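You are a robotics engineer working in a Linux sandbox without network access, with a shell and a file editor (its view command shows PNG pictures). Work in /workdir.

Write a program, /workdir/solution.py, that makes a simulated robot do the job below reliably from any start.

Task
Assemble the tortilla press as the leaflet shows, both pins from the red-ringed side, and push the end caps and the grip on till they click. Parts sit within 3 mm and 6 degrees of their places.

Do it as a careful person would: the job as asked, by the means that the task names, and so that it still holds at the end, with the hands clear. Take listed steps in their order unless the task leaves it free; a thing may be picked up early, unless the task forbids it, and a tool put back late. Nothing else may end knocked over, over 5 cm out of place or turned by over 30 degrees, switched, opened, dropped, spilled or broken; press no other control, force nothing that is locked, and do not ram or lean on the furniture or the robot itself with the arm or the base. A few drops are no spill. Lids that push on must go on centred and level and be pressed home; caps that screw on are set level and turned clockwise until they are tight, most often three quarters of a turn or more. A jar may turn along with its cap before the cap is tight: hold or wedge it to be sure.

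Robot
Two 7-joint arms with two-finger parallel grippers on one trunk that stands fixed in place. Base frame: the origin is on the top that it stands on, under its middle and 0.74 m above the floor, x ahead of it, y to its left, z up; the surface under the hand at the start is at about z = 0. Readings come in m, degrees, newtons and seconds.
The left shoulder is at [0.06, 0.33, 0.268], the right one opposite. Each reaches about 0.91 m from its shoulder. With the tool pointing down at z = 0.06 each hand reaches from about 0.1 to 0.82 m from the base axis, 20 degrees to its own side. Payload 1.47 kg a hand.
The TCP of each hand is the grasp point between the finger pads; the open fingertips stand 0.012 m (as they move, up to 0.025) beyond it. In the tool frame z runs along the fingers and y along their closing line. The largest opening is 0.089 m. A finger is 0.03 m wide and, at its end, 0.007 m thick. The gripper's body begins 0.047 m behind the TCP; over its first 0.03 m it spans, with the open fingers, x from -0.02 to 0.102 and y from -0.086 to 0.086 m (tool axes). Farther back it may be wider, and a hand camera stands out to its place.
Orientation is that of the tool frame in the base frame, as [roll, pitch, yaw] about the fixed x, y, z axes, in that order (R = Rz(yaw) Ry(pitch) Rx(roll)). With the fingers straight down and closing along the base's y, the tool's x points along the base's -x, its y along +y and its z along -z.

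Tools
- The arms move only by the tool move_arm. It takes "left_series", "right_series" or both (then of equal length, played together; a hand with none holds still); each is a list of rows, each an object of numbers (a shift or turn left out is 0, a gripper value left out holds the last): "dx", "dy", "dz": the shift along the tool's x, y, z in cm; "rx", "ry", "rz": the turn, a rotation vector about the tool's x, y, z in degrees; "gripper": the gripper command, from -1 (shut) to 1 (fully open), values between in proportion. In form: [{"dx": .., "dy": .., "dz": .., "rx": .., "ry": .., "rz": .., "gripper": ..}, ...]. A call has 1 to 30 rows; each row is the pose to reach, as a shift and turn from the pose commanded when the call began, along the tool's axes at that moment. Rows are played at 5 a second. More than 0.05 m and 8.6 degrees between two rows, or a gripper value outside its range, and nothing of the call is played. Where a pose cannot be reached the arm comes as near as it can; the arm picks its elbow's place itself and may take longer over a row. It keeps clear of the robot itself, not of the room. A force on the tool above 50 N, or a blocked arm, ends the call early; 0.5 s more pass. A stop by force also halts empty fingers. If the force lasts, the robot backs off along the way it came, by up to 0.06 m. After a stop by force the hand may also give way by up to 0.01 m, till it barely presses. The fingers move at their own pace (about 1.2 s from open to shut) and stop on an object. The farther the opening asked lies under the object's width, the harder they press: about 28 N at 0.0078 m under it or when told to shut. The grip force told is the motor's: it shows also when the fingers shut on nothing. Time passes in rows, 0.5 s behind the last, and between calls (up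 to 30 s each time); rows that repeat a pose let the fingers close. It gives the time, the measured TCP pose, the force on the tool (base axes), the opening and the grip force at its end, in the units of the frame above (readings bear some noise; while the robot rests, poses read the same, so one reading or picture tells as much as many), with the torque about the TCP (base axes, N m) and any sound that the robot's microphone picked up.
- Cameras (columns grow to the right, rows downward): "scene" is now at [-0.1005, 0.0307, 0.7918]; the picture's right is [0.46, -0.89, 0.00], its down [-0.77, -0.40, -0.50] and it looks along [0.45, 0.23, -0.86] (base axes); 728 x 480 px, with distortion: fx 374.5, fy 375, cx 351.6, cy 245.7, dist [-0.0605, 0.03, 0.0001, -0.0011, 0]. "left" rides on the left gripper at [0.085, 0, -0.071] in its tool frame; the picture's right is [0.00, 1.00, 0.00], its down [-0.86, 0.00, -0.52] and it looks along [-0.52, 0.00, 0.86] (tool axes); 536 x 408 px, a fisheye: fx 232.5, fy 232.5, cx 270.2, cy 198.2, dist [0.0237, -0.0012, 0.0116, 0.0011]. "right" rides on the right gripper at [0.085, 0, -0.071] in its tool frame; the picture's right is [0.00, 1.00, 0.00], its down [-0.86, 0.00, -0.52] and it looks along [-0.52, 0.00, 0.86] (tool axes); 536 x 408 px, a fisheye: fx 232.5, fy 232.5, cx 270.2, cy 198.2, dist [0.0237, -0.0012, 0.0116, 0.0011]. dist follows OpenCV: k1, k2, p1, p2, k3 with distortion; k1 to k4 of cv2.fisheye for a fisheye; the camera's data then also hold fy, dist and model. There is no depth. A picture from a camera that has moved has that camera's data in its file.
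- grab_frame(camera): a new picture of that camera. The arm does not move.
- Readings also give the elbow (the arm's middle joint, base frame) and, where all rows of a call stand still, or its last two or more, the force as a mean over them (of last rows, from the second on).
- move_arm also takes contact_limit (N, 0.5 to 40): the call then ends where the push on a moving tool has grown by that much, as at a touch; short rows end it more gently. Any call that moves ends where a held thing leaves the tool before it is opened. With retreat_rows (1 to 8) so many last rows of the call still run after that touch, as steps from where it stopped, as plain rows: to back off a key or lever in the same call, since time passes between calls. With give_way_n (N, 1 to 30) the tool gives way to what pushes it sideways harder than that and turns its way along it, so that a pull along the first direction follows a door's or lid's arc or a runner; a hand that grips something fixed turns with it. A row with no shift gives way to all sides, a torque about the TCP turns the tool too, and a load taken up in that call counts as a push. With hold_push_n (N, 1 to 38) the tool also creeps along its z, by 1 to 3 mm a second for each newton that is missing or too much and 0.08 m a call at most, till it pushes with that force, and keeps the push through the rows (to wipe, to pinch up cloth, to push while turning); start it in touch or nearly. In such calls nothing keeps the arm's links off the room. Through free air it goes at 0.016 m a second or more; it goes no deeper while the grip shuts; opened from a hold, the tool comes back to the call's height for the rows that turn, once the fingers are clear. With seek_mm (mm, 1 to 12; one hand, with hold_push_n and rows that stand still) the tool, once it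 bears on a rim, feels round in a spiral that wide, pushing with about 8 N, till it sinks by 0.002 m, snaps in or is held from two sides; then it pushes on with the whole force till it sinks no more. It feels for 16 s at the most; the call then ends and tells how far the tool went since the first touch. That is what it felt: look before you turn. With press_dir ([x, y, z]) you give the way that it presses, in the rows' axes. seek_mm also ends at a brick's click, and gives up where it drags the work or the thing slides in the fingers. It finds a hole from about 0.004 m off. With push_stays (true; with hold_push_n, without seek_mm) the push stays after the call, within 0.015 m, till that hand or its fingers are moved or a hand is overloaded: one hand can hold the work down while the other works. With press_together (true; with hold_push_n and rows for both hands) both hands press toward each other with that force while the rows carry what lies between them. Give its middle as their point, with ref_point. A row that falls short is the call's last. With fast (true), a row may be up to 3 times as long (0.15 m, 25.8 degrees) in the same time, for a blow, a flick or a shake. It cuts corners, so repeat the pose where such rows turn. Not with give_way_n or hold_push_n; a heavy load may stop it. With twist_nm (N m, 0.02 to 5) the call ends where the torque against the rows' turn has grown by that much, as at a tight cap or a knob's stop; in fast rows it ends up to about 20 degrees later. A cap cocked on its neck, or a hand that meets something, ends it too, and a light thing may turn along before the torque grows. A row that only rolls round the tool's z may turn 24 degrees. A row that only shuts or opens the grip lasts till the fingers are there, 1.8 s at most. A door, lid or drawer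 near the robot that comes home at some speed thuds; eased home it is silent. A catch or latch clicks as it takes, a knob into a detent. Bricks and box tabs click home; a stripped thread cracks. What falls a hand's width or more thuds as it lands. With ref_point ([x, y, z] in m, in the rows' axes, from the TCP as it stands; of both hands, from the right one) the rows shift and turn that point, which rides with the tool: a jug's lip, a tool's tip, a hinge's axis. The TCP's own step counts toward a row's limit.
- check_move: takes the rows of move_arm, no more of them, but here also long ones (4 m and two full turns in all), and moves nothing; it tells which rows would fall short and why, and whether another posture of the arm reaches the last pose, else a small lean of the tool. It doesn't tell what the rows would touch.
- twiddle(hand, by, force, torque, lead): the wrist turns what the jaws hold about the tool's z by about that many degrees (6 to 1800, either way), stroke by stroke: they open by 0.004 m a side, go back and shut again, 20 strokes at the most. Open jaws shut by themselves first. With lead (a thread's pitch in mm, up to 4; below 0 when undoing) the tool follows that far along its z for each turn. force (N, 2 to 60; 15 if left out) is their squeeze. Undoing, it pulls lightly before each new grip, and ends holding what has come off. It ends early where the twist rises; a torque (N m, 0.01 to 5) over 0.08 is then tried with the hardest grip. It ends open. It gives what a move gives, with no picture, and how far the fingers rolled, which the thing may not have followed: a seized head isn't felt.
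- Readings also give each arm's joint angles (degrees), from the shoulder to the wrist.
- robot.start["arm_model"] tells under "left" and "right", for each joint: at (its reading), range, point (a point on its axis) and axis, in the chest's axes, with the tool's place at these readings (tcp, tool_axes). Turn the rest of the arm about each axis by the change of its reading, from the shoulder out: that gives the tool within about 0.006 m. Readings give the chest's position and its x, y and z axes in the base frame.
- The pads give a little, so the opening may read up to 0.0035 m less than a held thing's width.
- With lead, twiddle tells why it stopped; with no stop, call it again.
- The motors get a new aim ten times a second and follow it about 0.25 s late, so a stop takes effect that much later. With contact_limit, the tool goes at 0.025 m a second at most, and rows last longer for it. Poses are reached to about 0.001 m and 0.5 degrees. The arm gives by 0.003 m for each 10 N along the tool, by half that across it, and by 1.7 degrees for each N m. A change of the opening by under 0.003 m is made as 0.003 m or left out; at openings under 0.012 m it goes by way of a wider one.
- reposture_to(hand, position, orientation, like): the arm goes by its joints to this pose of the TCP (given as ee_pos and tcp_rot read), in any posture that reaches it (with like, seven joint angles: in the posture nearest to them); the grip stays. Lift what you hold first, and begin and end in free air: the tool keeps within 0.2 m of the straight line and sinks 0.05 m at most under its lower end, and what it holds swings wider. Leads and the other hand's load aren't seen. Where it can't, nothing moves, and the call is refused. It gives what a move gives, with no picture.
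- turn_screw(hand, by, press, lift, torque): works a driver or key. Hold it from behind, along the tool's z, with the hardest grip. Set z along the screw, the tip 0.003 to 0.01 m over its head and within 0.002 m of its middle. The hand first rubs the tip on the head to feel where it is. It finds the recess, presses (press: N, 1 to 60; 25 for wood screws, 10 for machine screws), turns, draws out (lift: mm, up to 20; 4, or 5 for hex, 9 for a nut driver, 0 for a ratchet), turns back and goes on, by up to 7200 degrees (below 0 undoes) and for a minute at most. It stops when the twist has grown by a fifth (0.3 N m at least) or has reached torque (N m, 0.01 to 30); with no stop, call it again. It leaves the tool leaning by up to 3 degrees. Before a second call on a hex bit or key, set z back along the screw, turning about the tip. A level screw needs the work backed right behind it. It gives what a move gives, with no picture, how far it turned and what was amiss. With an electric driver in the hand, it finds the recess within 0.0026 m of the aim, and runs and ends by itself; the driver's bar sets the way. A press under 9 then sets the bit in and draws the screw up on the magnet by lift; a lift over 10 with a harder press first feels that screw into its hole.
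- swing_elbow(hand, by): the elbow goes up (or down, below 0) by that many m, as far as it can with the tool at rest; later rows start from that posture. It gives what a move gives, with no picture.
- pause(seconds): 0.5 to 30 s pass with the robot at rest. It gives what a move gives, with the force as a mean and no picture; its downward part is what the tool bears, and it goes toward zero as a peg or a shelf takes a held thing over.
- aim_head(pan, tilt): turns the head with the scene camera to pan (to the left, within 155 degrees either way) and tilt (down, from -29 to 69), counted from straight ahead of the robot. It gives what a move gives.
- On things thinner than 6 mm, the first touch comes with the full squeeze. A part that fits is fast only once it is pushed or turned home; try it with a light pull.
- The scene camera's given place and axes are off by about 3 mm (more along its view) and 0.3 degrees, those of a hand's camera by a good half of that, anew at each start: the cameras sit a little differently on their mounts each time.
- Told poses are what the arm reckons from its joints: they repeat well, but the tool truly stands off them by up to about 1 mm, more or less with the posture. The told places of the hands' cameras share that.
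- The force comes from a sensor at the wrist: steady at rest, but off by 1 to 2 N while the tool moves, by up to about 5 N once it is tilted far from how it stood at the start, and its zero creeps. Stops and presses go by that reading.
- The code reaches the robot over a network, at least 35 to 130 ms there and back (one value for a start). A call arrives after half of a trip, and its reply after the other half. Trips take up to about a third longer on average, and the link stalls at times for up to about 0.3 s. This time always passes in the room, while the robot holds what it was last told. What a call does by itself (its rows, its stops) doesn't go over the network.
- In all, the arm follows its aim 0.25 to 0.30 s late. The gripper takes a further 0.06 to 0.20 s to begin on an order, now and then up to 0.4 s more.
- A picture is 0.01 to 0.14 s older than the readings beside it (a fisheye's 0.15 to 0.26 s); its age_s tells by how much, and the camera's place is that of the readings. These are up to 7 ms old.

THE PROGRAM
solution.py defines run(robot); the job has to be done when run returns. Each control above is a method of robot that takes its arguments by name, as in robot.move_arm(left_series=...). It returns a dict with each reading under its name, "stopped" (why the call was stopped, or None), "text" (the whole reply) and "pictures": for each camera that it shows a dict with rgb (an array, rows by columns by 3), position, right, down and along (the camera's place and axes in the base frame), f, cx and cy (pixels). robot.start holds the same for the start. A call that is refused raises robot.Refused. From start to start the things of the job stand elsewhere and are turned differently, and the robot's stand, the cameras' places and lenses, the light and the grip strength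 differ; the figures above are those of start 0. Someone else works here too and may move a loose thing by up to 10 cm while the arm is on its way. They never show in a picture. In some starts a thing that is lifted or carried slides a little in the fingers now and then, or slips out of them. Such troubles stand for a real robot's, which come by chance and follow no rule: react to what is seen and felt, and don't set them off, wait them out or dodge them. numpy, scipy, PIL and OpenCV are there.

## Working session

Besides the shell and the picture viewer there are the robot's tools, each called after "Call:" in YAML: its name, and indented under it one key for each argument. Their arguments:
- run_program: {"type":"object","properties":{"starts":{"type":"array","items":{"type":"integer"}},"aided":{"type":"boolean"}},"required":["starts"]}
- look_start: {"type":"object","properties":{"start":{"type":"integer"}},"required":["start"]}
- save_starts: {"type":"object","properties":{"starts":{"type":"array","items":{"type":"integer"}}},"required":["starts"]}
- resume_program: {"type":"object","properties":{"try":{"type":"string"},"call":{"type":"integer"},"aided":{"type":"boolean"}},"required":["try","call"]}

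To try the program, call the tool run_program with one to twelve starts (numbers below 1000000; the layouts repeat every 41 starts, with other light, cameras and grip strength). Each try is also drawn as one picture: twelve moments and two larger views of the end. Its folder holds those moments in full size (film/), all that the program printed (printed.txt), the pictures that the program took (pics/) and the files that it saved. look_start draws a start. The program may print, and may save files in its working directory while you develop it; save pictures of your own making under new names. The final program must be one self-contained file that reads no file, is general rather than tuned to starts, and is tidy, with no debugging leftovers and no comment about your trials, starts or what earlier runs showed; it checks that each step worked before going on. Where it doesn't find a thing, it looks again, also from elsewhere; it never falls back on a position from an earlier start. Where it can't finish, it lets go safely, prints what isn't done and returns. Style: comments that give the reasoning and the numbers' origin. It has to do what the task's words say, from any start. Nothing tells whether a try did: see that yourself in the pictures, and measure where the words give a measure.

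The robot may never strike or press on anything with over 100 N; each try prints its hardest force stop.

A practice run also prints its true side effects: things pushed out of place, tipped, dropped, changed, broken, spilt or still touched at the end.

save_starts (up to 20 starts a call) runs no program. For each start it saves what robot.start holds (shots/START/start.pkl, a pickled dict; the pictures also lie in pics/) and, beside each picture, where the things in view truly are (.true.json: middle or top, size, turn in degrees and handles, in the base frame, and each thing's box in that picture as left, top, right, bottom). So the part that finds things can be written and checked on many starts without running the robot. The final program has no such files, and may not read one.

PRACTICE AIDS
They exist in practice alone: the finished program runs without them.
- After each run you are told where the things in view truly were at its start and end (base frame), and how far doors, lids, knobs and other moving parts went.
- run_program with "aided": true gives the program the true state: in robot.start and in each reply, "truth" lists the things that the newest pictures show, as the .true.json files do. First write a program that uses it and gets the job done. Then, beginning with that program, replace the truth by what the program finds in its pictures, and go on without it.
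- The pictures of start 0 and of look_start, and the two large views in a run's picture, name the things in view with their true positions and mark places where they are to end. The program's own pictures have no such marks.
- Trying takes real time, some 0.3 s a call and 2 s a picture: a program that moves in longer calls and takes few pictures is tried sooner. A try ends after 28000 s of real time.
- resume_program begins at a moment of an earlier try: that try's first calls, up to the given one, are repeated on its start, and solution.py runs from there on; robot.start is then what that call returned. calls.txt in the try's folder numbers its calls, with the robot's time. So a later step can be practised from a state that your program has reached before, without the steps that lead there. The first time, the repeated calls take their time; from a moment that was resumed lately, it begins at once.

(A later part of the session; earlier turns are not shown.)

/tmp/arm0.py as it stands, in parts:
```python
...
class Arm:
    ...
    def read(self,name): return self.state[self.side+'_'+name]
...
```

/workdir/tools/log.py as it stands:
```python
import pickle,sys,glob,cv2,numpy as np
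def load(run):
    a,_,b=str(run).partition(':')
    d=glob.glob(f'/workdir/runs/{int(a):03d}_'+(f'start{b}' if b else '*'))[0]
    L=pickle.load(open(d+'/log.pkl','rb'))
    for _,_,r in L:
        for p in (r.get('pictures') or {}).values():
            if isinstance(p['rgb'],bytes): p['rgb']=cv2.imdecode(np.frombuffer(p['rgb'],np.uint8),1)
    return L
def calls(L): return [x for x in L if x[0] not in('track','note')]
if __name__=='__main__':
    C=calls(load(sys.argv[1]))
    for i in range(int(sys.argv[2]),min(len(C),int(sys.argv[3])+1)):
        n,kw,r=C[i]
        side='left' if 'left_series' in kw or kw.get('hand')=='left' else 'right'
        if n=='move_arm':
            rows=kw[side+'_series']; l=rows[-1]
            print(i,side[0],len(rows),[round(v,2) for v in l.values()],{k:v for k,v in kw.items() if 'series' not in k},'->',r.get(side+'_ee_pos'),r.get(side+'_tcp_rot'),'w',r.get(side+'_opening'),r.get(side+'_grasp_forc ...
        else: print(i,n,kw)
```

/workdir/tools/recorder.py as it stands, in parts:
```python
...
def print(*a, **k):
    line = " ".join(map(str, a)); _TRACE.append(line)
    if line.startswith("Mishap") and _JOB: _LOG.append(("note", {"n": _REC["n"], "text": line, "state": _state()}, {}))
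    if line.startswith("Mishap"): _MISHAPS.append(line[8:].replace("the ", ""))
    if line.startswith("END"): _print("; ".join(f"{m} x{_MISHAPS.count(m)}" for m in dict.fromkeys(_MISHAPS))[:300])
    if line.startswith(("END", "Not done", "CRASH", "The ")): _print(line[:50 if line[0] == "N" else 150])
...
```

View /workdir/runs/038_start276/film.png

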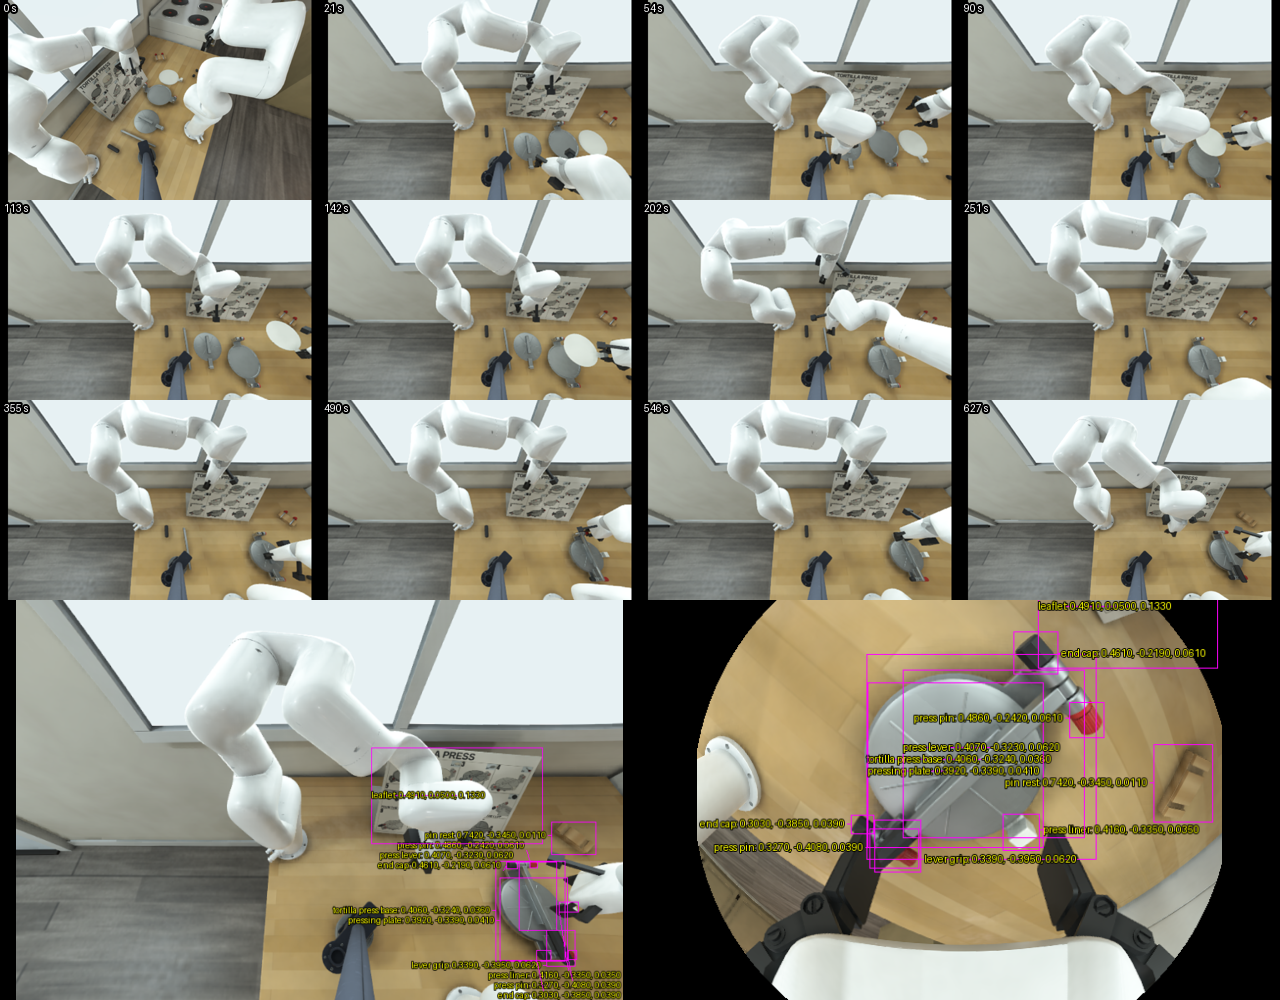

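```bash
cd /workdir && cat > tools/endcheck.py <<'EOF'
"""stdin: start; base x y yaw; liner x y z yaw; plate; lever; pin; pin; grip; cap; cap (mm). Prints errors in the press's frame."""
import sys,numpy as np
NOM=[('liner',[(16.5,0,35)]),('plate',[(0,-20,41)]),('lever',[(0,2,62)]),('pin',[(1,-115,38.5),(1,115,61.5)]),('pin',[(1,-115,38.5),(1,115,61.5)]),
     ('grip',[(0,-97,62)]),('cap',[(-32.5,-115,38.5),(-32.5,115,61.5)]),('cap',[(-32.5,-115,38.5),(-32.5,115,61.5)])]
for line in sys.stdin:
    if not line.strip(): continue
    s,b,*parts=[list(map(float,x.split())) for x in line.split(';')]
    best=None
    for d in (-.5,-.25,0,.25,.5):   # the base's turn is told in whole degrees
        a=np.radians(b[2]+d); R=np.array([[np.cos(a),-np.sin(a),0],[np.sin(a),np.cos(a),0],[0,0,1]])
        es=[min((R.T@(np.array(p[:3])-[*b[:2],0])-np.array(q) for q in noms),key=np.linalg.norm) for (n,noms),p in zip(NOM,parts)]
        c=sum(es[k][0]**2 for k in (3,4))
        if best is None or c<best[0]: best=c,es
    print(int(s[0]),' '.join(f"{n} {np.linalg.norm(e):.1f}"+(f"/{(p[3]-b[2]+180)%360-180:.0f}°" if len(p)>3 else '') for (n,_),e,p in zip(NOM,best[1],parts)))
EOF
python3 tools/endcheck.py <<'EOF'
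274; 359 -148 -39; 371 -158 35 -39; 347 -164 41 -39; 360 -147 62 -39; 288 -239 38; 433 -60 61; 297 -224 62 -39; 407 -39 61; 261 -217 38
275; 397 -156 -92; 397 -173 35 -92; 377 -156 41 -92; 399 -156 62 -92; 512 -161 62; 282 -154 39; 300 -152 62 -92; 283 -120 38; 513 -128 62
276; 406 -324 -43; 416 -335 35 -44; 392 -339 41 -43; 407 -323 62 -43; 327 -408 39; 486 -242 61; 339 -395 62 -43; 303 -385 39; 461 -219 61
277; 379 -117 -84; 380 -135 35 -83; 359 -121 41 -84; 380 -117 62 -84; 494 -106 62; 265 -131 38; 282 -128 62 -84; 490 -72 62; 261 -98 38
278; 388 -158 -94; 387 -174 35 -94; 368 -157 41 -94; 390 -158 62 -94; 503 -167 62; 273 -151 39; 291 -151 62 -94; 275 -118 39; 506 -134 62
279; 332 103 -84; 333 87 35 -84; 312 100 41 -84; 333 102 62 -83; 218 88 39; 447 114 62; 235 89 62 -83; 214 122 39; 443 148 62
280; 397 -155 -89; 397 -171 35 -89; 377 -156 41 -89; 399 -155 62 -90; 512 -156 62; 282 -158 38; 300 -155 62 -90; 512 -122 62; 282 -124 38
281; 438 -268 -93; 437 -284 35 -93; 418 -267 41 -93; 440 -268 62 -94; 553 -277 62; 324 -263 38; 342 -262 62 -94; 556 -244 62; 326 -229 38
282; 377 -275 -90; 378 -292 35 -89; 357 -276 41 -90; 379 -275 62 -90; 262 -278 38; 492 -276 61; 280 -275 62 -90; 492 -243 61; 262 -244 38
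283; 405 -162 -87; 406 -177 35 -87; 385 -163 41 -87; 407 -162 62 -87; 520 -157 62; 290 -169 38; 308 -167 62 -87; 518 -123 62; 288 -136 38
284; 346 86 -94; 344 71 35 -94; 325 88 41 -94; 347 86 62 -94; 460 77 61; 231 93 39; 248 93 62 -94; 462 110 61; 233 126 39
285; 291 178 -59; 300 165 35 -58; 273 168 41 -59; 292 178 62 -58; 194 117 39; 390 237 62; 208 126 62 -58; 372 265 62; 176 146 39
EOF
```

```text
274 liner 0.9/0° plate 0.7/0° lever 0.6/0° pin 1.3 pin 1.2 grip 1.1/0° cap 1.3 cap 0.6
275 liner 0.7/0° plate 0.6/0° lever 0.1/0° pin 0.7 pin 0.7 grip 1.0/0° cap 0.5 cap 1.1
276 liner 2.0/-1° plate 0.5/0° lever 0.6/0° pin 0.8 pin 0.9 grip 0.7/0° cap 0.6 cap 1.1
277 liner 1.8/1° plate 1.8/0° lever 1.0/0° pin 0.9 pin 0.7 grip 0.7/0° cap 0.6 cap 0.9
278 liner 0.5/0° plate 0.4/0° lever 0.1/0° pin 0.6 pin 0.5 grip 0.3/0° cap 0.9 cap 1.2
279 liner 1.0/0° plate 0.7/0° lever 1.6/1° pin 1.1 pin 1.3 grip 3.1/1° cap 0.6 cap 0.7
280 liner 0.5/0° plate 0.8/0° lever 0.0/-1° pin 1.1 pin 1.1 grip 0.8/-1° cap 0.8 cap 0.8
281 liner 0.5/0° plate 0.2/0° lever 0.1/-1° pin 1.1 pin 1.4 grip 0.8/-1° cap 1.9 cap 1.1
282 liner 1.0/1° plate 0.8/0° lever 0.0/0° pin 1.1 pin 1.1 grip 0.8/0° cap 1.6 cap 0.8
283 liner 1.5/0° plate 0.1/0° lever 0.1/0° pin 0.5 pin 0.5 grip 0.2/0° cap 0.7 cap 0.8
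284 liner 1.7/0° plate 1.2/0° lever 1.0/0° pin 0.8 pin 0.5 grip 1.3/0° cap 1.2 cap 0.9
285 liner 1.1/1° plate 1.0/0° lever 1.3/1° pin 0.7 pin 0.7 grip 1.4/1° cap 0.9 cap 0.6
```

```bash
cd /workdir && export OMP_NUM_THREADS=1 OPENBLAS_NUM_THREADS=1 && python3 tools/score.py 34 35 36 37; tail -8 runs/038_start279/calls.txt | cut -c1-200; ls runs/038_start279/pics | tail -8; cat tools/recorder.py; cat tools/replay.py
```

```text
034_114 liner(-0.5 0.1 0|0) plate(0.4 -0.0 0|0) lever(-0.1 -1.0 0|0) grip(0.8 -0.2 0|0) pin 1 pin 1 cap 0 cap 0 
034_115 liner(-0.5 -0.1 0|1) plate(0.6 -0.1 0|0) lever(1.1 -1.1 0|1) grip(2.1 -1.4 0|1) pin 2 pin 0 cap -1 cap 1 
034_148 liner(-1.0 -0.5 0|-1) plate(-0.0 -0.5 0|-1) lever(0.0 -0.6 0|0) grip(0.2 0.1 0|0) pin 2 pin -1 cap -1 cap 2 
034_165 liner(0.5 -0.3 0|0) plate(0.3 -0.5 0|0) lever(0.7 -1.3 0|1) grip(2.5 -0.6 0|1) pin 1 pin -0 cap 1 cap -0 
034_181 liner(0.5 -0.6 0|0) plate(0.7 0.2 0|0) lever(0.0 -0.6 0|0) grip(0.2 0.1 0|0) pin 1 pin 1 cap 0 cap 0 
034_185 liner(-0.9 -0.3 0|0) plate(0.4 0.9 0|0) lever(0.7 0.1 0|1) grip(1.8 0.1 0|1) pin 0 pin 1 cap -1 cap 2 
034_189 liner(-1.0 -0.5 0|0) plate(-0.0 -0.5 0|0) lever(0.0 -0.6 0|0) grip(-0.6 -0.6 0|0) pin -1 pin 1 cap 0 cap -1 
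034_191 liner(-1.0 -0.5 0|0) plate(-0.0 -0.5 0|0) lever(0.8 0.1 0|0) grip(0.2 0.1 0|0) pin 1 pin 0 cap -0 cap -0 
034_192 UNFINISHED   <<<
034_194 liner(-1.6 0.4 0|0) plate(0.3 -0.5 0|0) lever(0.0 -0.6 0|1) grip(1.1 -0.6 0|1) pin 1 pin 0 cap 1 cap -0 
034_235 liner(-0.9 1.1 0|0) plate(1.1 0.2 0|0) lever(0.0 -0.6 0|0) grip(0.4 0.1 0|0) pin 1 pin 0 cap 1 cap 0 
035_192 liner(-0.9 -0.2 0|0) plate(-0.7 0.2 0|0) lever(-0.5 0.2 0|0) grip(-0.2 0.3 0|0) pin -0 pin 0 cap 1 cap -1 
035_240 liner(-1.5 -0.2 0|0) plate(-1.0 -0.1 0|0) lever(-0.1 -0.0 0|0) grip(1.0 0.9 0|0) pin 1 pin -0 cap 0 cap 0 
035_241 UNFINISHED   <<<
035_242 liner(-1.5 -0.0 0|0) plate(-0.4 -0.0 0|-1) lever(-0.9 0.1 0|-1) grip(-1.8 -0.1 0|-1) pin -1 pin 1 cap -2 cap 0 
035_243 liner(-1.4 -0.9 0|0) plate(-0.6 -0.1 0|0) lever(-0.1 -1.0 0|0) grip(-0.1 -1.2 0|0) pin 0 pin 0 cap -1 cap 0 
035_244 liner(0.1 0.5 0|0) plate(0.7 -0.2 0|0) lever(0.5 -1.1 0|0) grip(1.8 -0.9 0|0) pin 1 pin 0 cap 0 cap 1 
035_245 liner(-0.5 -1.3 0|0) plate(-0.3 0.0 0|-1) lever(1.0 -0.0 0|0) grip(0.3 -0.0 0|0) pin 2 pin -1 cap 2 cap -1 
035_246 liner(-1.4 -0.9 0|0) plate(0.1 -0.4 0|0) lever(0.0 -2.0 0|1) grip(1.1 -2.0 0|1) pin -0 pin 1 cap -0 cap 1 
035_247 liner(-1.0 -0.5 0|-1) plate(-0.0 -0.5 0|-1) lever(0.0 -0.6 0|0) grip(0.1 -1.4 0|0) pin 0 pin -0 cap 0 cap -1 
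035_248 liner(-0.5 -0.3 0|0) plate(-0.4 -1.0 0|0) lever(-1.0 -1.0 0|0) grip(-0.7 -0.0 0|0) pin 1 pin -0 cap 0 cap -1 
035_249 liner(1.0 -1.2 0|0) plate(-0.3 -1.5 0|0) lever(-0.5 -1.1 0|0) grip(-1.5 -1.4 0|0) pin -1 pin 0 cap -1 cap -0 
035_250 liner(-1.7 -0.2 0|0) plate(0.0 -0.6 0|0) lever(0.0 -2.0 0|0) grip(0.3 -1.5 0|0) pin -0 pin -0 cap -0 cap -1 
036_241 liner(-0.5 0.3 0|0) plate(-0.7 -0.0 0|0) lever(-0.0 -0.0 0|0) grip(0.7 -0.0 0|0) pin -0 pin 0 cap -1 cap -1 
036_251 liner(-0.5 -0.0 0|0) plate(-0.0 -0.0 0|0) lever(-1.0 0.0 0|0) grip(-1.0 -0.0 0|0) pin 1 pin -1 cap 1 cap -1 
036_252 liner(0.5 -0.3 0|1) plate(0.7 -0.0 0|0) lever(0.0 -0.0 0|0) grip(0.3 -0.0 0|0) pin -0 pin 0 cap -1 cap -0 
036_253 liner(-0.4 -0.8 0|1) plate(-0.7 -1.2 0|1) lever(1.0 -2.2 0|1) grip(1.9 -1.8 0|1) pin 2 pin -1 cap -1 cap 2 
036_254 liner(-1.5 0.0 0|0) plate(0.4 -0.0 0|0) lever(-0.1 -0.0 0|0) grip(-0.2 -0.3 0|0) pin -0 pin 0 cap 0 cap -1 
036_255 liner(1.6 0.2 0|1) plate(0.5 -0.1 0|0) lever(0.9 -0.9 0|0) grip(0.9 -0.6 0|0) pin 2 pin -0 cap 0 cap 1 
036_256 liner(-0.4 -0.4 0|0) plate(-0.7 -0.6 0|-1) lever(0.0 -2.0 0|0) grip(-0.1 -2.1 0|0) pin -1 pin 1 cap -2 cap 1 
036_257 liner(-1.4 -0.6 0|1) plate(0.3 -1.4 0|0) lever(0.2 -1.0 0|0) grip(0.1 -0.5 0|0) pin 1 pin 1 cap -0 cap 1 
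036_258 liner(1.0 -0.6 0|1) plate(-0.5 0.3 0|0) lever(-1.0 -0.3 0|0) grip(-1.6 -1.1 0|0) pin -1 pin -0 cap 0 cap -1 
036_259 liner(-0.9 -0.9 0|0) plate(1.0 -0.2 0|0) lever(0.5 -1.1 0|1) grip(2.2 -1.2 0|1) pin 2 pin -0 cap -1 cap 1 
036_260 liner(0.5 -1.2 0|1) plate(0.5 -1.1 0|0) lever(0.1 -0.0 0|0) grip(1.2 -0.3 0|0) pin -0 pin 0 cap 0 cap 0 
036_261 liner(-0.2 0.7 0|0) plate(0.2 -0.2 0|0) lever(-0.7 0.1 0|0) grip(-0.5 0.1 0|0) pin 0 pin -0 cap 0 cap -1 
037_262 liner(-1.5 -0.5 0|0) plate(-0.3 -0.0 0|0) lever(-0.1 -0.0 0|0) grip(1.4 -0.0 0|0) pin 0 pin 1 cap 0 cap -0 
037_263 liner(-0.2 0.1 0|0) plate(0.7 0.2 0|0) lever(0.7 -1.3 0|0) grip(0.8 -0.7 0|0) pin 1 pin 2 cap 1 cap 0 
037_264 liner(-1.2 -0.5 0|0) plate(1.3 -0.8 0|0) lever(0.2 -1.0 0|0) grip(0.8 -1.7 0|0) pin 1 pin 1 cap 1 cap 1 
037_265 liner(-1.2 -0.4 0|0) plate(-0.6 -1.1 0|1) lever(-0.8 -1.5 0|0) grip(-0.8 -1.5 0|0) pin 0 pin -1 cap 1 cap -1 
037_266 liner(0.7 -0.8 0|1) plate(0.6 -1.1 0|0) lever(-0.5 -1.2 0|0) grip(-0.6 -1.2 0|0) pin -1 pin 1 cap -1 cap 1 
037_267 liner(-0.3 -1.0 0|1) plate(0.3 -0.5 0|0) lever(0.0 -0.6 0|1) grip(1.8 0.1 0|1) pin 1 pin 0 cap 1 cap -0 
037_268 liner(-0.5 -0.3 0|0) plate(-0.3 0.0 0|0) lever(0.0 -1.0 0|0) grip(-0.7 -1.0 0|0) pin -0 pin 1 cap 0 cap -1 
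037_269 liner(-1.4 -0.6 0|-1) plate(-1.7 -1.0 0|0) lever(0.2 -1.0 0|-1) grip(-1.1 -1.3 0|-1) pin -1 pin 1 cap 0 cap -1 
037_270 liner(-1.4 -1.5 0|-1) plate(-0.3 -1.0 0|0) lever(0.0 -2.0 0|-1) grip(-1.6 -1.1 0|-1) pin 0 pin 1 cap 1 cap -0 
037_271 liner(-1.0 -0.5 0|0) plate(-0.0 -0.5 0|0) lever(0.0 -0.6 0|0) grip(-0.6 -0.6 0|0) pin -1 pin 2 cap 2 cap -1 
037_272 liner(-1.0 -0.3 0|0) plate(-0.4 0.4 0|0) lever(0.6 -0.1 0|0) grip(1.3 -0.1 0|0) pin 0 pin 1 cap 1 cap 1 
037_273 liner(-1.6 0.2 0|0) plate(-0.7 0.2 0|0) lever(-0.6 0.1 0|-180) grip(-0.5 0.8 0|0) pin -1 pin 1 cap 1 cap -0 
302 528.2 s move_arm
303 529.7 s move_arm
304 531.4 s move_arm
305 534.1 s move_arm
306 535.6 s move_arm
307 537.2 s move_arm
308 538.7 s move_arm
309 538.8 s grab_frame
325_left.json
325_left.png
331_right.json
331_right.png
335_left.json
335_left.png
351_left.json
351_left.png


# ---- development only ----
import pickle as _pickle, time as _time, traceback as _tb
_TRACE, _MISHAPS, _print = [], [], print
def print(*a, **k):
    line = " ".join(map(str, a)); _TRACE.append(line)
    if line.startswith("Mishap") and _JOB: _LOG.append(("note", {"n": _REC["n"], "text": line, "state": _state()}, {}))
    if line.startswith("Mishap"): _MISHAPS.append(line[8:].replace("the ", ""))
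    if line.startswith("END"): _print("; ".join(f"{m} x{_MISHAPS.count(m)}" for m in dict.fromkeys(_MISHAPS))[:300])
    if line.startswith(("END", "Not done", "CRASH", "The ")): _print(line[:50 if line[0] == "N" else 150])
_LOG, _REC = [], {"truth": None, "n": 0, "t": 0}


_JOB = []
def _state():
    job = _JOB[0]; room = job.room
    return {"things": [(t.name, None if t.offset is None else t.pose, t.carrier and getattr(t.carrier, "side", "base"), t.inspected) for t in [room.leaflet, room.rest, room.base] + room.parts],
            "table": room.table and (room.table.frame, room.table.half), "arms": {s: (a.pose, a.gripping) for s, a in job.arms.items()}, "mounts": dict(job.sight.mounts)}
_job_init = Job.__init__
def _job(self, robot):
    _job_init(self, robot); _JOB[:] = [self]
Job.__init__ = _job


class _Recorder:
    def __init__(self, robot):
        self._robot, self.start, self.Refused = robot, robot.start, robot.Refused
        _LOG.append(("start", {}, robot.start))

    def __getattr__(self, name):
        def call(**kw):
            try:
                reply = getattr(self._robot, name)(**kw)
            except self.Refused as e:
                _LOG.append((name, kw, {"refused": str(e)})); print("   REFUSED", name, e)
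                raise
            _LOG.append((name, kw, reply)); _REC["n"] += 1
            _REC["t"] = reply.get("time_s", _REC["t"])
            odd = {k: str(v)[:150] for k, v in reply.items() if v and ("reach" in k or "short" in k or k in ("stopped", "heard"))}
            if name == "move_arm":
                side = "left" if "left_series" in kw else "right"
                if odd or "contact_limit" in kw:
                    print(f"   #{_REC['n']} t={_REC['t']} {side[0]} lim={kw.get('contact_limit')} F={reply[side+'_wrist_force']} w={reply[side+'_opening']}", " ".join("TOUCH" if "as was asked" in v else "LEFT" if "left the tool" in v else f"{k}={v}" for k, v in odd.items()))
            elif name == "swing_elbow": print("   swing", kw, reply[kw["hand"] + "_joint angles"])
            return reply
        return call


def _show(T):
    return "(%.1f %.1f %.1f | %.1f %.1f %.1f)" % (*(T[:3, 3] * 1000), *Rotation.from_matrix(T[:3, :3]).as_euler("xyz", True))


def _trace(cls, name, after=None):
    inner = getattr(cls, name)
    def outer(self, *a, **k):
        label = " ".join(x.name if isinstance(x, Thing) else x.side if isinstance(x, Arm) else "" for x in a).strip()
        if after is None: print(f"#{_REC['n']} t={_REC['t']} {name} {label}")
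        r = inner(self, *a, **k)
        if after is not None: after(self, r, *a)
        return r
    setattr(cls, name, outer)


_fits = []
_fit_init = Fit.__init__
def _fit(self, *a, **k):
    _fit_init(self, *a, **k); _fits.append(self); del _fits[4:-1]
Fit.__init__ = _fit
_track = Sight.track
def _track2(self, thing, picture, *a, **k):
    T = thing.pose; del _fits[:]; r = _track(self, thing, picture, *a, **k)
    _LOG.append(("track", {"name": thing.name, "n": _REC["n"], "before": T, "after": thing.pose, "frame": picture.frame, "held": isinstance(thing.carrier, Arm), "screens": [(t.name, t.pose) for t in self.room.things if t is not thing], "blind": np.packbits(picture.blind), "ok": r, "scores": [f.score for f in _fits], "hand": getattr(thing.carrier, "side", None) and thing.carrier.pose}, {}))
    print(f"   #{_REC['n']} track {thing.name}{' held' if isinstance(thing.carrier, Arm) else ''} {r} {'/'.join('%.2f' % f.score for f in _fits)} n={_fits[-1].count:.0f} d={_show(inv(T) @ thing.pose)}")
    return r
Sight.track = _track2
def _searched(self, r, things, *a):
    print(f"   #{_REC['n']} search", "; ".join(t.name + (" MISSING" if t in r else _show(t.pose)) for t in things))
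_trace(Sight, "search", _searched)
_trace(Sight, "hole", lambda self, r, *a: print("   hole", r) if r is not None else None)
_unwind = Arm.unwind
def _unwind2(self):
    j = self.reading("joint angles"); _unwind(self)
    if abs(j[2]) > 100 and not self.gripping: print(f"   #{_REC['n']} unwind", self.side, j, self.reading("joint angles"))
Arm.unwind = _unwind2
_holds = Seat.holds
def _holds2(self, part):
    r = _holds(self, part); print("   seated", part.name, r, _show(inv(self.pose) @ part.offset)); return r
Seat.holds = _holds2
_trace(Job, "lower", lambda self, r, *a: print("   lowered to %.1f" % (r * 1000)))
_trace(Job, "slide", lambda self, r, *a: print("   short by %.1f" % (r * 1000)))
_trace(Job, "askew", lambda self, r, *a: print("   askew", a[0].name, "%.1f" % (r * 1000), _show(inv(a[1].pose) @ a[0].offset)))
_pick = Job.pick
def _pick2(self, arm, part, G, *a):
    print(f"#{_REC['n']} t={_REC['t']} pick {part.name} {arm.side} lean {np.degrees(np.arccos(-G[2, 2])):.0f} at {_show(part.pose)}")
    return _pick(self, arm, part, G, *a)
Job.pick = _pick2
for _c, _ns in ((Job, "lay present click_cap make_reachable recover true_up roll_over"), (Sight, "find inspect review")):
    for _n in _ns.split():
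        if hasattr(_c, _n): _trace(_c, _n)
_run = run


def run(robot):
    np.set_printoptions(precision=4, suppress=True, linewidth=200)
    t = _time.process_time()
    try:
        _run(_Recorder(robot))
    except Exception:
        print("CRASH", _tb.format_exc().splitlines()[-1]); print(_tb.format_exc())
    finally:
        print(f"END calls={_REC['n']} t={_REC['t']} cpu={_time.process_time() - t:.0f}")
        for _, _, r in _LOG:
            for d in (r.get("pictures") or {}).values():
                if not isinstance(d["rgb"], bytes): d["rgb"] = cv2.imencode(".png", np.ascontiguousarray(d["rgb"]))[1].tobytes()
        open("trace.txt", "w").write("\n".join(_TRACE) + "\n")
        with open("log.pkl", "wb") as f:
            _pickle.dump(_LOG, f)


if "_TEST" in globals(): _TEST()
"""Replays a run's calls to its own solution.py (or the current src). Stops at the k-th Mishap made; gives the frames."""
import sys,glob; sys.path.insert(0,'/workdir/tools')
from log import *
class Stop(BaseException): pass
class Fake:
    class Refused(Exception): pass
    def __init__(s,C,upto): s.C,s.k,s.start,s.upto=C,0,C[0][2],upto
    def __getattr__(s,name):
        def call(**kw):
            s.k+=1
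            if s.k>=len(s.C) or s.k>s.upto: raise Stop('end')
            if s.C[s.k][0]!=name: raise Stop(f'diverged at {s.k}: {name} vs {s.C[s.k][0]}')
            if 'refused' in s.C[s.k][2]: raise s.Refused(s.C[s.k][2]['refused'])
            return s.C[s.k][2]
        return call
def replay(run,mishap=None,upto=10**9,current=False,nth=1):
    a,b=run.split(':'); ns={'__name__':'sol'}
    src=''.join(open(f).read() for f in sorted(glob.glob('/workdir/src/*.py'))) if current else open(f'/workdir/runs/{int(a):03d}_start{b}/solution.py').read().split('# ---- development only')[0]
    exec(compile(src,'sol','exec'),ns); ns['print']=lambda *a,**k:None
    count=[0]
    def init(self,text):
        Exception.__init__(self,text)
        if mishap and mishap in text and not {'view','retire'}&{f.function for f in __import__('inspect').stack(0)}:
            count[0]+=1
            if count[0]==nth: raise Stop(text)
    ns['Mishap'].__init__=init
    robot=Fake(calls(load(run)),upto); job=ns['Job'](robot); frames={}
    try: job.assemble()
    except Stop as e:
        print('stopped at call',robot.k,e); tb=e.__traceback__
        while tb: frames[tb.tb_frame.f_code.co_name]=dict(tb.tb_frame.f_locals); tb=tb.tb_next
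    np.set_printoptions(precision=3,suppress=True,linewidth=200)
    return ns,job,frames
```

```bash
cd /workdir && export OMP_NUM_THREADS=1 OPENBLAS_NUM_THREADS=1 && cat > /tmp/ask.py <<'EOF'
import glob,pickle,numpy as np,re
rows=[]
for d in sorted(glob.glob('/workdir/runs/03[0-7]_*')):
    try: L=pickle.load(open(d+'/log.pkl','rb')); tr=open(d+'/trace.txt').read()
    except Exception: continue
    if 'Done:' not in tr: continue
    seen={}
    for _,_,r in L:
        by={}
        for x in r.get('truth') or []: by.setdefault(x['name'],[]).append(x)
        seen.update(by)
    if 'tortilla press base' not in seen: continue
    b=seen['tortilla press base'][0]; a=np.radians(b['yaw']); R=np.array([[np.cos(a),-np.sin(a),0],[np.sin(a),np.cos(a),0],[0,0,1]])
    loc=lambda x:R.T@(np.array(x['centre'])-[*b['centre'][:2],0])*1000
    g=loc(seen['lever grip'][0]); p=loc(seen['pressing plate'][0]); l=loc(seen['press lever'][0])
    small=[loc(x) for x in seen['press pin']+seen['end cap']]
    G=re.findall(r'askew grip (\S+) \((.*?)\)',tr); P=re.findall(r'askew plate (\S+) \((.*?)\)',tr)
    if not G: continue
    v=list(map(float,G[-1][1].replace('|','').split()))
    # the grip's frame: x along press y, y along -x
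    gx=-(v[1]-37.4*np.sin(np.radians(v[5])))
    rows.append((g[0],gx)); print(d.split('/')[-1],'true grip %.1f lever %.1f dyaw %.1f'%(g[0],l[0],(seen['press lever'][0]['yaw']-b['yaw']+90)%180-90),'seen %.1f'%gx,'first',[x[0] for x in G],'plate %.1f'%p[0],[x[0] for x in P], b['yaw'])
r=np.array(rows); print(len(r),'mean diff',(r[:,0]-r[:,1]).mean(),'sd',(r[:,0]-r[:,1]).std(),'slope',np.polyfit(r[:,1],r[:,0],1))
EOF
python3 /tmp/ask.py
```

```text
031_start100 true grip -0.4 lever -0.7 dyaw 0.0 seen -0.8 first ['0.8', '2.0', '3.1', '0.8'] plate 0.4 ['2.8', '1.5', '0.2', '0.1'] -75.0
031_start101 true grip -0.0 lever -0.2 dyaw 0.0 seen -1.1 first ['1.0'] plate -0.2 ['0.7'] -55.0
031_start90 true grip -0.2 lever -0.1 dyaw 0.0 seen -0.7 first ['2.1', '1.4', '0.6'] plate -0.6 ['0.0', '0.0'] -94.0
031_start91 true grip 1.3 lever 0.9 dyaw 0.0 seen 0.7 first ['0.7'] plate 0.1 ['0.3'] -96.0
031_start92 true grip 1.5 lever -0.1 dyaw 0.0 seen -0.7 first ['0.7'] plate 1.7 ['0.9'] -50.0
031_start93 true grip 1.3 lever 0.2 dyaw 0.0 seen 0.5 first ['1.6', '2.3', '0.5'] plate 1.1 ['0.1', '0.5'] -79.0
031_start94 true grip -0.8 lever -0.3 dyaw 0.0 seen -0.3 first ['0.3'] plate 0.3 ['0.0'] -105.0
031_start95 true grip 0.3 lever 0.5 dyaw 0.0 seen 0.0 first ['0.1'] plate -0.9 ['0.7'] -61.0
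031_start96 true grip -0.7 lever -0.7 dyaw 0.0 seen 0.2 first ['0.3'] plate 0.2 ['0.8'] -73.0
031_start97 true grip -0.5 lever 0.3 dyaw -1.0 seen 0.3 first ['1.7', '1.1', '0.3'] plate 0.0 ['0.1', '0.1'] -82.0
031_start98 true grip -0.6 lever -0.1 dyaw 0.0 seen -0.7 first ['0.7'] plate -0.3 ['0.3'] 88.0
031_start99 true grip -0.6 lever 0.0 dyaw 0.0 seen -0.9 first ['6.1', '0.5', '0.8'] plate -0.7 ['2.5', '0.1'] -43.0
032_start102 true grip -2.9 lever -1.1 dyaw -1.0 seen -1.0 first ['1.0'] plate -1.2 ['0.2'] -122.0
032_start103 true grip 0.7 lever -0.1 dyaw 0.0 seen -0.5 first ['0.5'] plate -0.3 ['0.1'] -50.0
032_start104 true grip -0.7 lever 0.0 dyaw 0.0 seen 0.6 first ['0.6'] plate -0.4 ['0.1'] -89.0
032_start105 true grip 2.6 lever 1.0 dyaw 1.0 seen 1.5 first ['1.4'] plate 0.7 ['0.4'] -81.0
032_start106 true grip -1.6 lever -1.1 dyaw -1.0 seen -0.7 first ['0.7'] plate -0.3 ['0.1'] -92.0
032_start107 true grip -0.6 lever 0.0 dyaw 0.0 seen -0.4 first ['0.4'] plate -0.0 ['0.5'] -43.0
032_start108 true grip -1.2 lever -1.0 dyaw -1.0 seen -1.5 first ['2.5', '1.1', '1.6'] plate -0.7 ['2.5', '0.9'] -74.0
032_start109 true grip -0.6 lever -1.4 dyaw 0.0 seen -1.2 first ['1.2'] plate -0.7 ['0.3'] -133.0
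032_start110 true grip 0.7 lever 0.1 dyaw 0.0 seen -0.4 first ['0.4'] plate 0.3 ['0.1'] -40.0
032_start111 true grip -0.6 lever -0.0 dyaw 0.0 seen -1.5 first ['1.6'] plate -0.3 ['0.0'] -92.0
032_start112 true grip 1.1 lever 1.4 dyaw 0.0 seen 0.8 first ['0.8'] plate 0.3 ['0.2'] -44.0
032_start113 true grip 0.6 lever 0.2 dyaw 0.0 seen 1.5 first ['1.5'] plate 1.2 ['1.2'] -85.0
033_start103 true grip -1.3 lever 0.0 dyaw -1.0 seen -0.6 first ['0.6'] plate 0.7 ['0.4'] -43.0
033_start124 true grip -0.6 lever 0.7 dyaw 0.0 seen -0.7 first ['0.8'] plate -0.0 ['0.2'] -43.0
033_start129 true grip -0.4 lever 0.1 dyaw 0.0 seen -0.6 first ['0.6'] plate 0.3 ['0.4'] -88.0
033_start140 true grip 0.8 lever 0.0 dyaw 0.0 seen 1.2 first ['1.1'] plate 0.7 ['0.4'] -43.0
033_start144 true grip 0.4 lever 0.0 dyaw 0.0 seen 0.3 first ['0.3'] plate -0.3 ['0.1'] -44.0
033_start148 true grip -0.0 lever -0.7 dyaw 0.0 seen -1.4 first ['1.4'] plate -0.0 ['0.1'] -45.0
033_start150 true grip 0.2 lever 0.1 dyaw 0.0 seen -0.7 first ['0.6'] plate -0.7 ['1.6'] -133.0
033_start151 true grip -0.2 lever -0.5 dyaw 0.0 seen -0.8 first ['2.3', '1.4', '0.8'] plate -0.7 ['1.7', '0.0'] -39.0
033_start153 true grip 0.4 lever 0.7 dyaw 0.0 seen 1.2 first ['1.2'] plate 1.1 ['0.8'] -44.0
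034_start114 true grip 0.8 lever -0.1 dyaw 0.0 seen -0.5 first ['0.5'] plate 0.4 ['0.4'] -94.0
034_start115 true grip 2.1 lever 1.1 dyaw 1.0 seen 1.4 first ['1.5'] plate 0.6 ['0.8'] -86.0
034_start148 true grip 0.2 lever 0.0 dyaw 0.0 seen 0.2 first ['0.2'] plate -0.0 ['1.0'] -43.0
034_start165 true grip 2.5 lever 0.7 dyaw 1.0 seen 1.4 first ['1.4'] plate 0.3 ['0.1'] -44.0
034_start181 true grip 0.2 lever 0.0 dyaw 0.0 seen -1.2 first ['3.8', '0.0', '1.2'] plate 0.7 ['2.6', '0.4'] -43.0
034_start185 true grip 1.8 lever 0.7 dyaw 1.0 seen 0.3 first ['0.3'] plate 0.4 ['0.0'] -44.0
034_start189 true grip -0.6 lever 0.0 dyaw 0.0 seen -1.2 first ['1.2'] plate -0.0 ['0.4'] -43.0
034_start191 true grip 0.2 lever 0.8 dyaw 0.0 seen 0.0 first ['0.0'] plate -0.0 ['0.0'] -133.0
034_start194 true grip 1.1 lever 0.0 dyaw 1.0 seen 1.6 first ['1.6'] plate 0.3 ['0.4'] -44.0
034_start235 true grip 0.4 lever 0.0 dyaw 0.0 seen 0.5 first ['0.4'] plate 1.1 ['0.6'] -44.0
035_start192 true grip -0.2 lever -0.5 dyaw 0.0 seen 1.1 first ['2.6', '0.7', '1.1'] plate -0.7 ['2.2', '0.1'] -39.0
035_start240 true grip 1.0 lever -0.1 dyaw 0.0 seen 1.1 first ['1.1'] plate -1.0 ['0.3'] -93.0
035_start242 true grip -1.8 lever -0.9 dyaw -1.0 seen -1.4 first ['1.4'] plate -0.4 ['0.4'] -86.0
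035_start243 true grip -0.1 lever -0.1 dyaw 0.0 seen -1.2 first ['2.4', '0.2', '1.2'] plate -0.6 ['1.6', '0.7'] -94.0
035_start244 true grip 1.8 lever 0.5 dyaw 0.0 seen 0.6 first ['0.6'] plate 0.7 ['0.5'] -59.0
035_start245 true grip 0.3 lever 1.0 dyaw 0.0 seen 0.6 first ['0.6'] plate -0.3 ['0.3'] 91.0
035_start246 true grip 1.1 lever 0.0 dyaw 1.0 seen -0.1 first ['0.2'] plate 0.1 ['0.4'] -79.0
035_start247 true grip 0.1 lever 0.0 dyaw 0.0 seen -0.5 first ['0.5'] plate -0.0 ['0.0'] -43.0
035_start248 true grip -0.7 lever -1.0 dyaw 0.0 seen -1.5 first ['2.6', '0.8', '1.5'] plate -0.4 ['1.6', '0.7'] -89.0
035_start249 true grip -1.5 lever -0.5 dyaw 0.0 seen -0.4 first ['0.4'] plate -0.3 ['0.2'] -117.0
035_start250 true grip 0.3 lever 0.0 dyaw 0.0 seen -0.3 first ['0.4'] plate 0.0 ['0.7'] -61.0
036_start241 true grip 0.7 lever -0.0 dyaw 0.0 seen 0.2 first ['0.2'] plate -0.7 ['0.2'] -91.0
036_start251 true grip -1.0 lever -1.0 dyaw 0.0 seen -1.4 first ['3.5', '1.1', '1.4'] plate -0.0 ['1.2', '0.3'] -90.0
036_start252 true grip 0.3 lever 0.0 dyaw 0.0 seen -0.2 first ['0.3'] plate 0.7 ['0.3'] -89.0
036_start253 true grip 1.9 lever 1.0 dyaw 1.0 seen 0.7 first ['0.7'] plate -0.7 ['1.0'] -80.0
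036_start254 true grip -0.2 lever -0.1 dyaw 0.0 seen -0.5 first ['0.5'] plate 0.4 ['0.2'] -94.0
036_start255 true grip 0.9 lever 0.9 dyaw 0.0 seen 0.6 first ['0.6'] plate 0.5 ['0.6'] -97.0
036_start256 true grip -0.1 lever 0.0 dyaw 0.0 seen 0.2 first ['0.2'] plate -0.7 ['0.3'] -59.0
036_start257 true grip 0.1 lever 0.2 dyaw 0.0 seen 0.5 first ['2.5', '3.2', '2.5', '0.5'] plate 0.3 ['2.7', '0.1', '0.8', '0.9'] -80.0
036_start258 true grip -1.6 lever -1.0 dyaw 0.0 seen -0.8 first ['0.8'] plate -0.5 ['0.1'] -119.0
036_start259 true grip 2.2 lever 0.5 dyaw 1.0 seen -0.2 first ['3.1', '0.7', '0.2'] plate 1.0 ['1.0', '0.4'] -60.0
036_start260 true grip 1.2 lever 0.1 dyaw 0.0 seen 1.4 first ['1.5'] plate 0.5 ['0.9'] -86.0
036_start261 true grip -0.5 lever -0.7 dyaw 0.0 seen 0.8 first ['3.4', '1.0', '0.8'] plate 0.2 ['2.4', '1.2'] -82.0
037_start262 true grip 1.4 lever -0.1 dyaw 0.0 seen 0.3 first ['0.3'] plate -0.3 ['0.6'] 88.0
037_start263 true grip 0.8 lever 0.7 dyaw 0.0 seen -0.3 first ['1.9', '1.6', '0.3'] plate 0.7 ['0.5', '0.4'] -43.0
037_start264 true grip 0.8 lever 0.2 dyaw 0.0 seen 1.0 first ['1.0'] plate 1.3 ['0.9'] -77.0
037_start265 true grip -0.8 lever -0.8 dyaw 0.0 seen 0.2 first ['1.7', '1.6', '0.1'] plate -0.6 ['0.9', '0.7'] -57.0
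037_start266 true grip -0.6 lever -0.5 dyaw 0.0 seen -0.7 first ['0.7'] plate 0.6 ['0.5'] -123.0
037_start267 true grip 1.8 lever 0.0 dyaw 1.0 seen 0.2 first ['2.1', '0.1'] plate 0.3 ['2.3', '0.2', '0.3'] -44.0
037_start268 true grip -0.7 lever 0.0 dyaw 0.0 seen 0.5 first ['0.5'] plate -0.3 ['0.2'] -89.0
037_start269 true grip -1.1 lever 0.2 dyaw -1.0 seen 0.6 first ['1.6', '2.1', '0.6'] plate -1.7 ['0.6', '0.5'] -80.0
037_start270 true grip -1.6 lever 0.0 dyaw -1.0 seen -1.3 first ['1.3', '2.2', '1.8', '1.3'] plate -0.3 ['1.7', '0.9', '0.1', '0.2'] -92.0
037_start271 true grip -0.6 lever 0.0 dyaw 0.0 seen 0.3 first ['0.3'] plate -0.0 ['0.0'] -43.0
037_start272 true grip 1.3 lever 0.6 dyaw 0.0 seen 0.6 first ['0.6'] plate -0.4 ['0.6'] -74.0
037_start273 true grip -0.5 lever -0.6 dyaw 0.0 seen -1.0 first ['1.0'] plate -0.7 ['0.4'] -133.0
78 mean diff 0.21941728711886013 sd 0.8897274845464286 slope [0.75142363 0.19914928]
```

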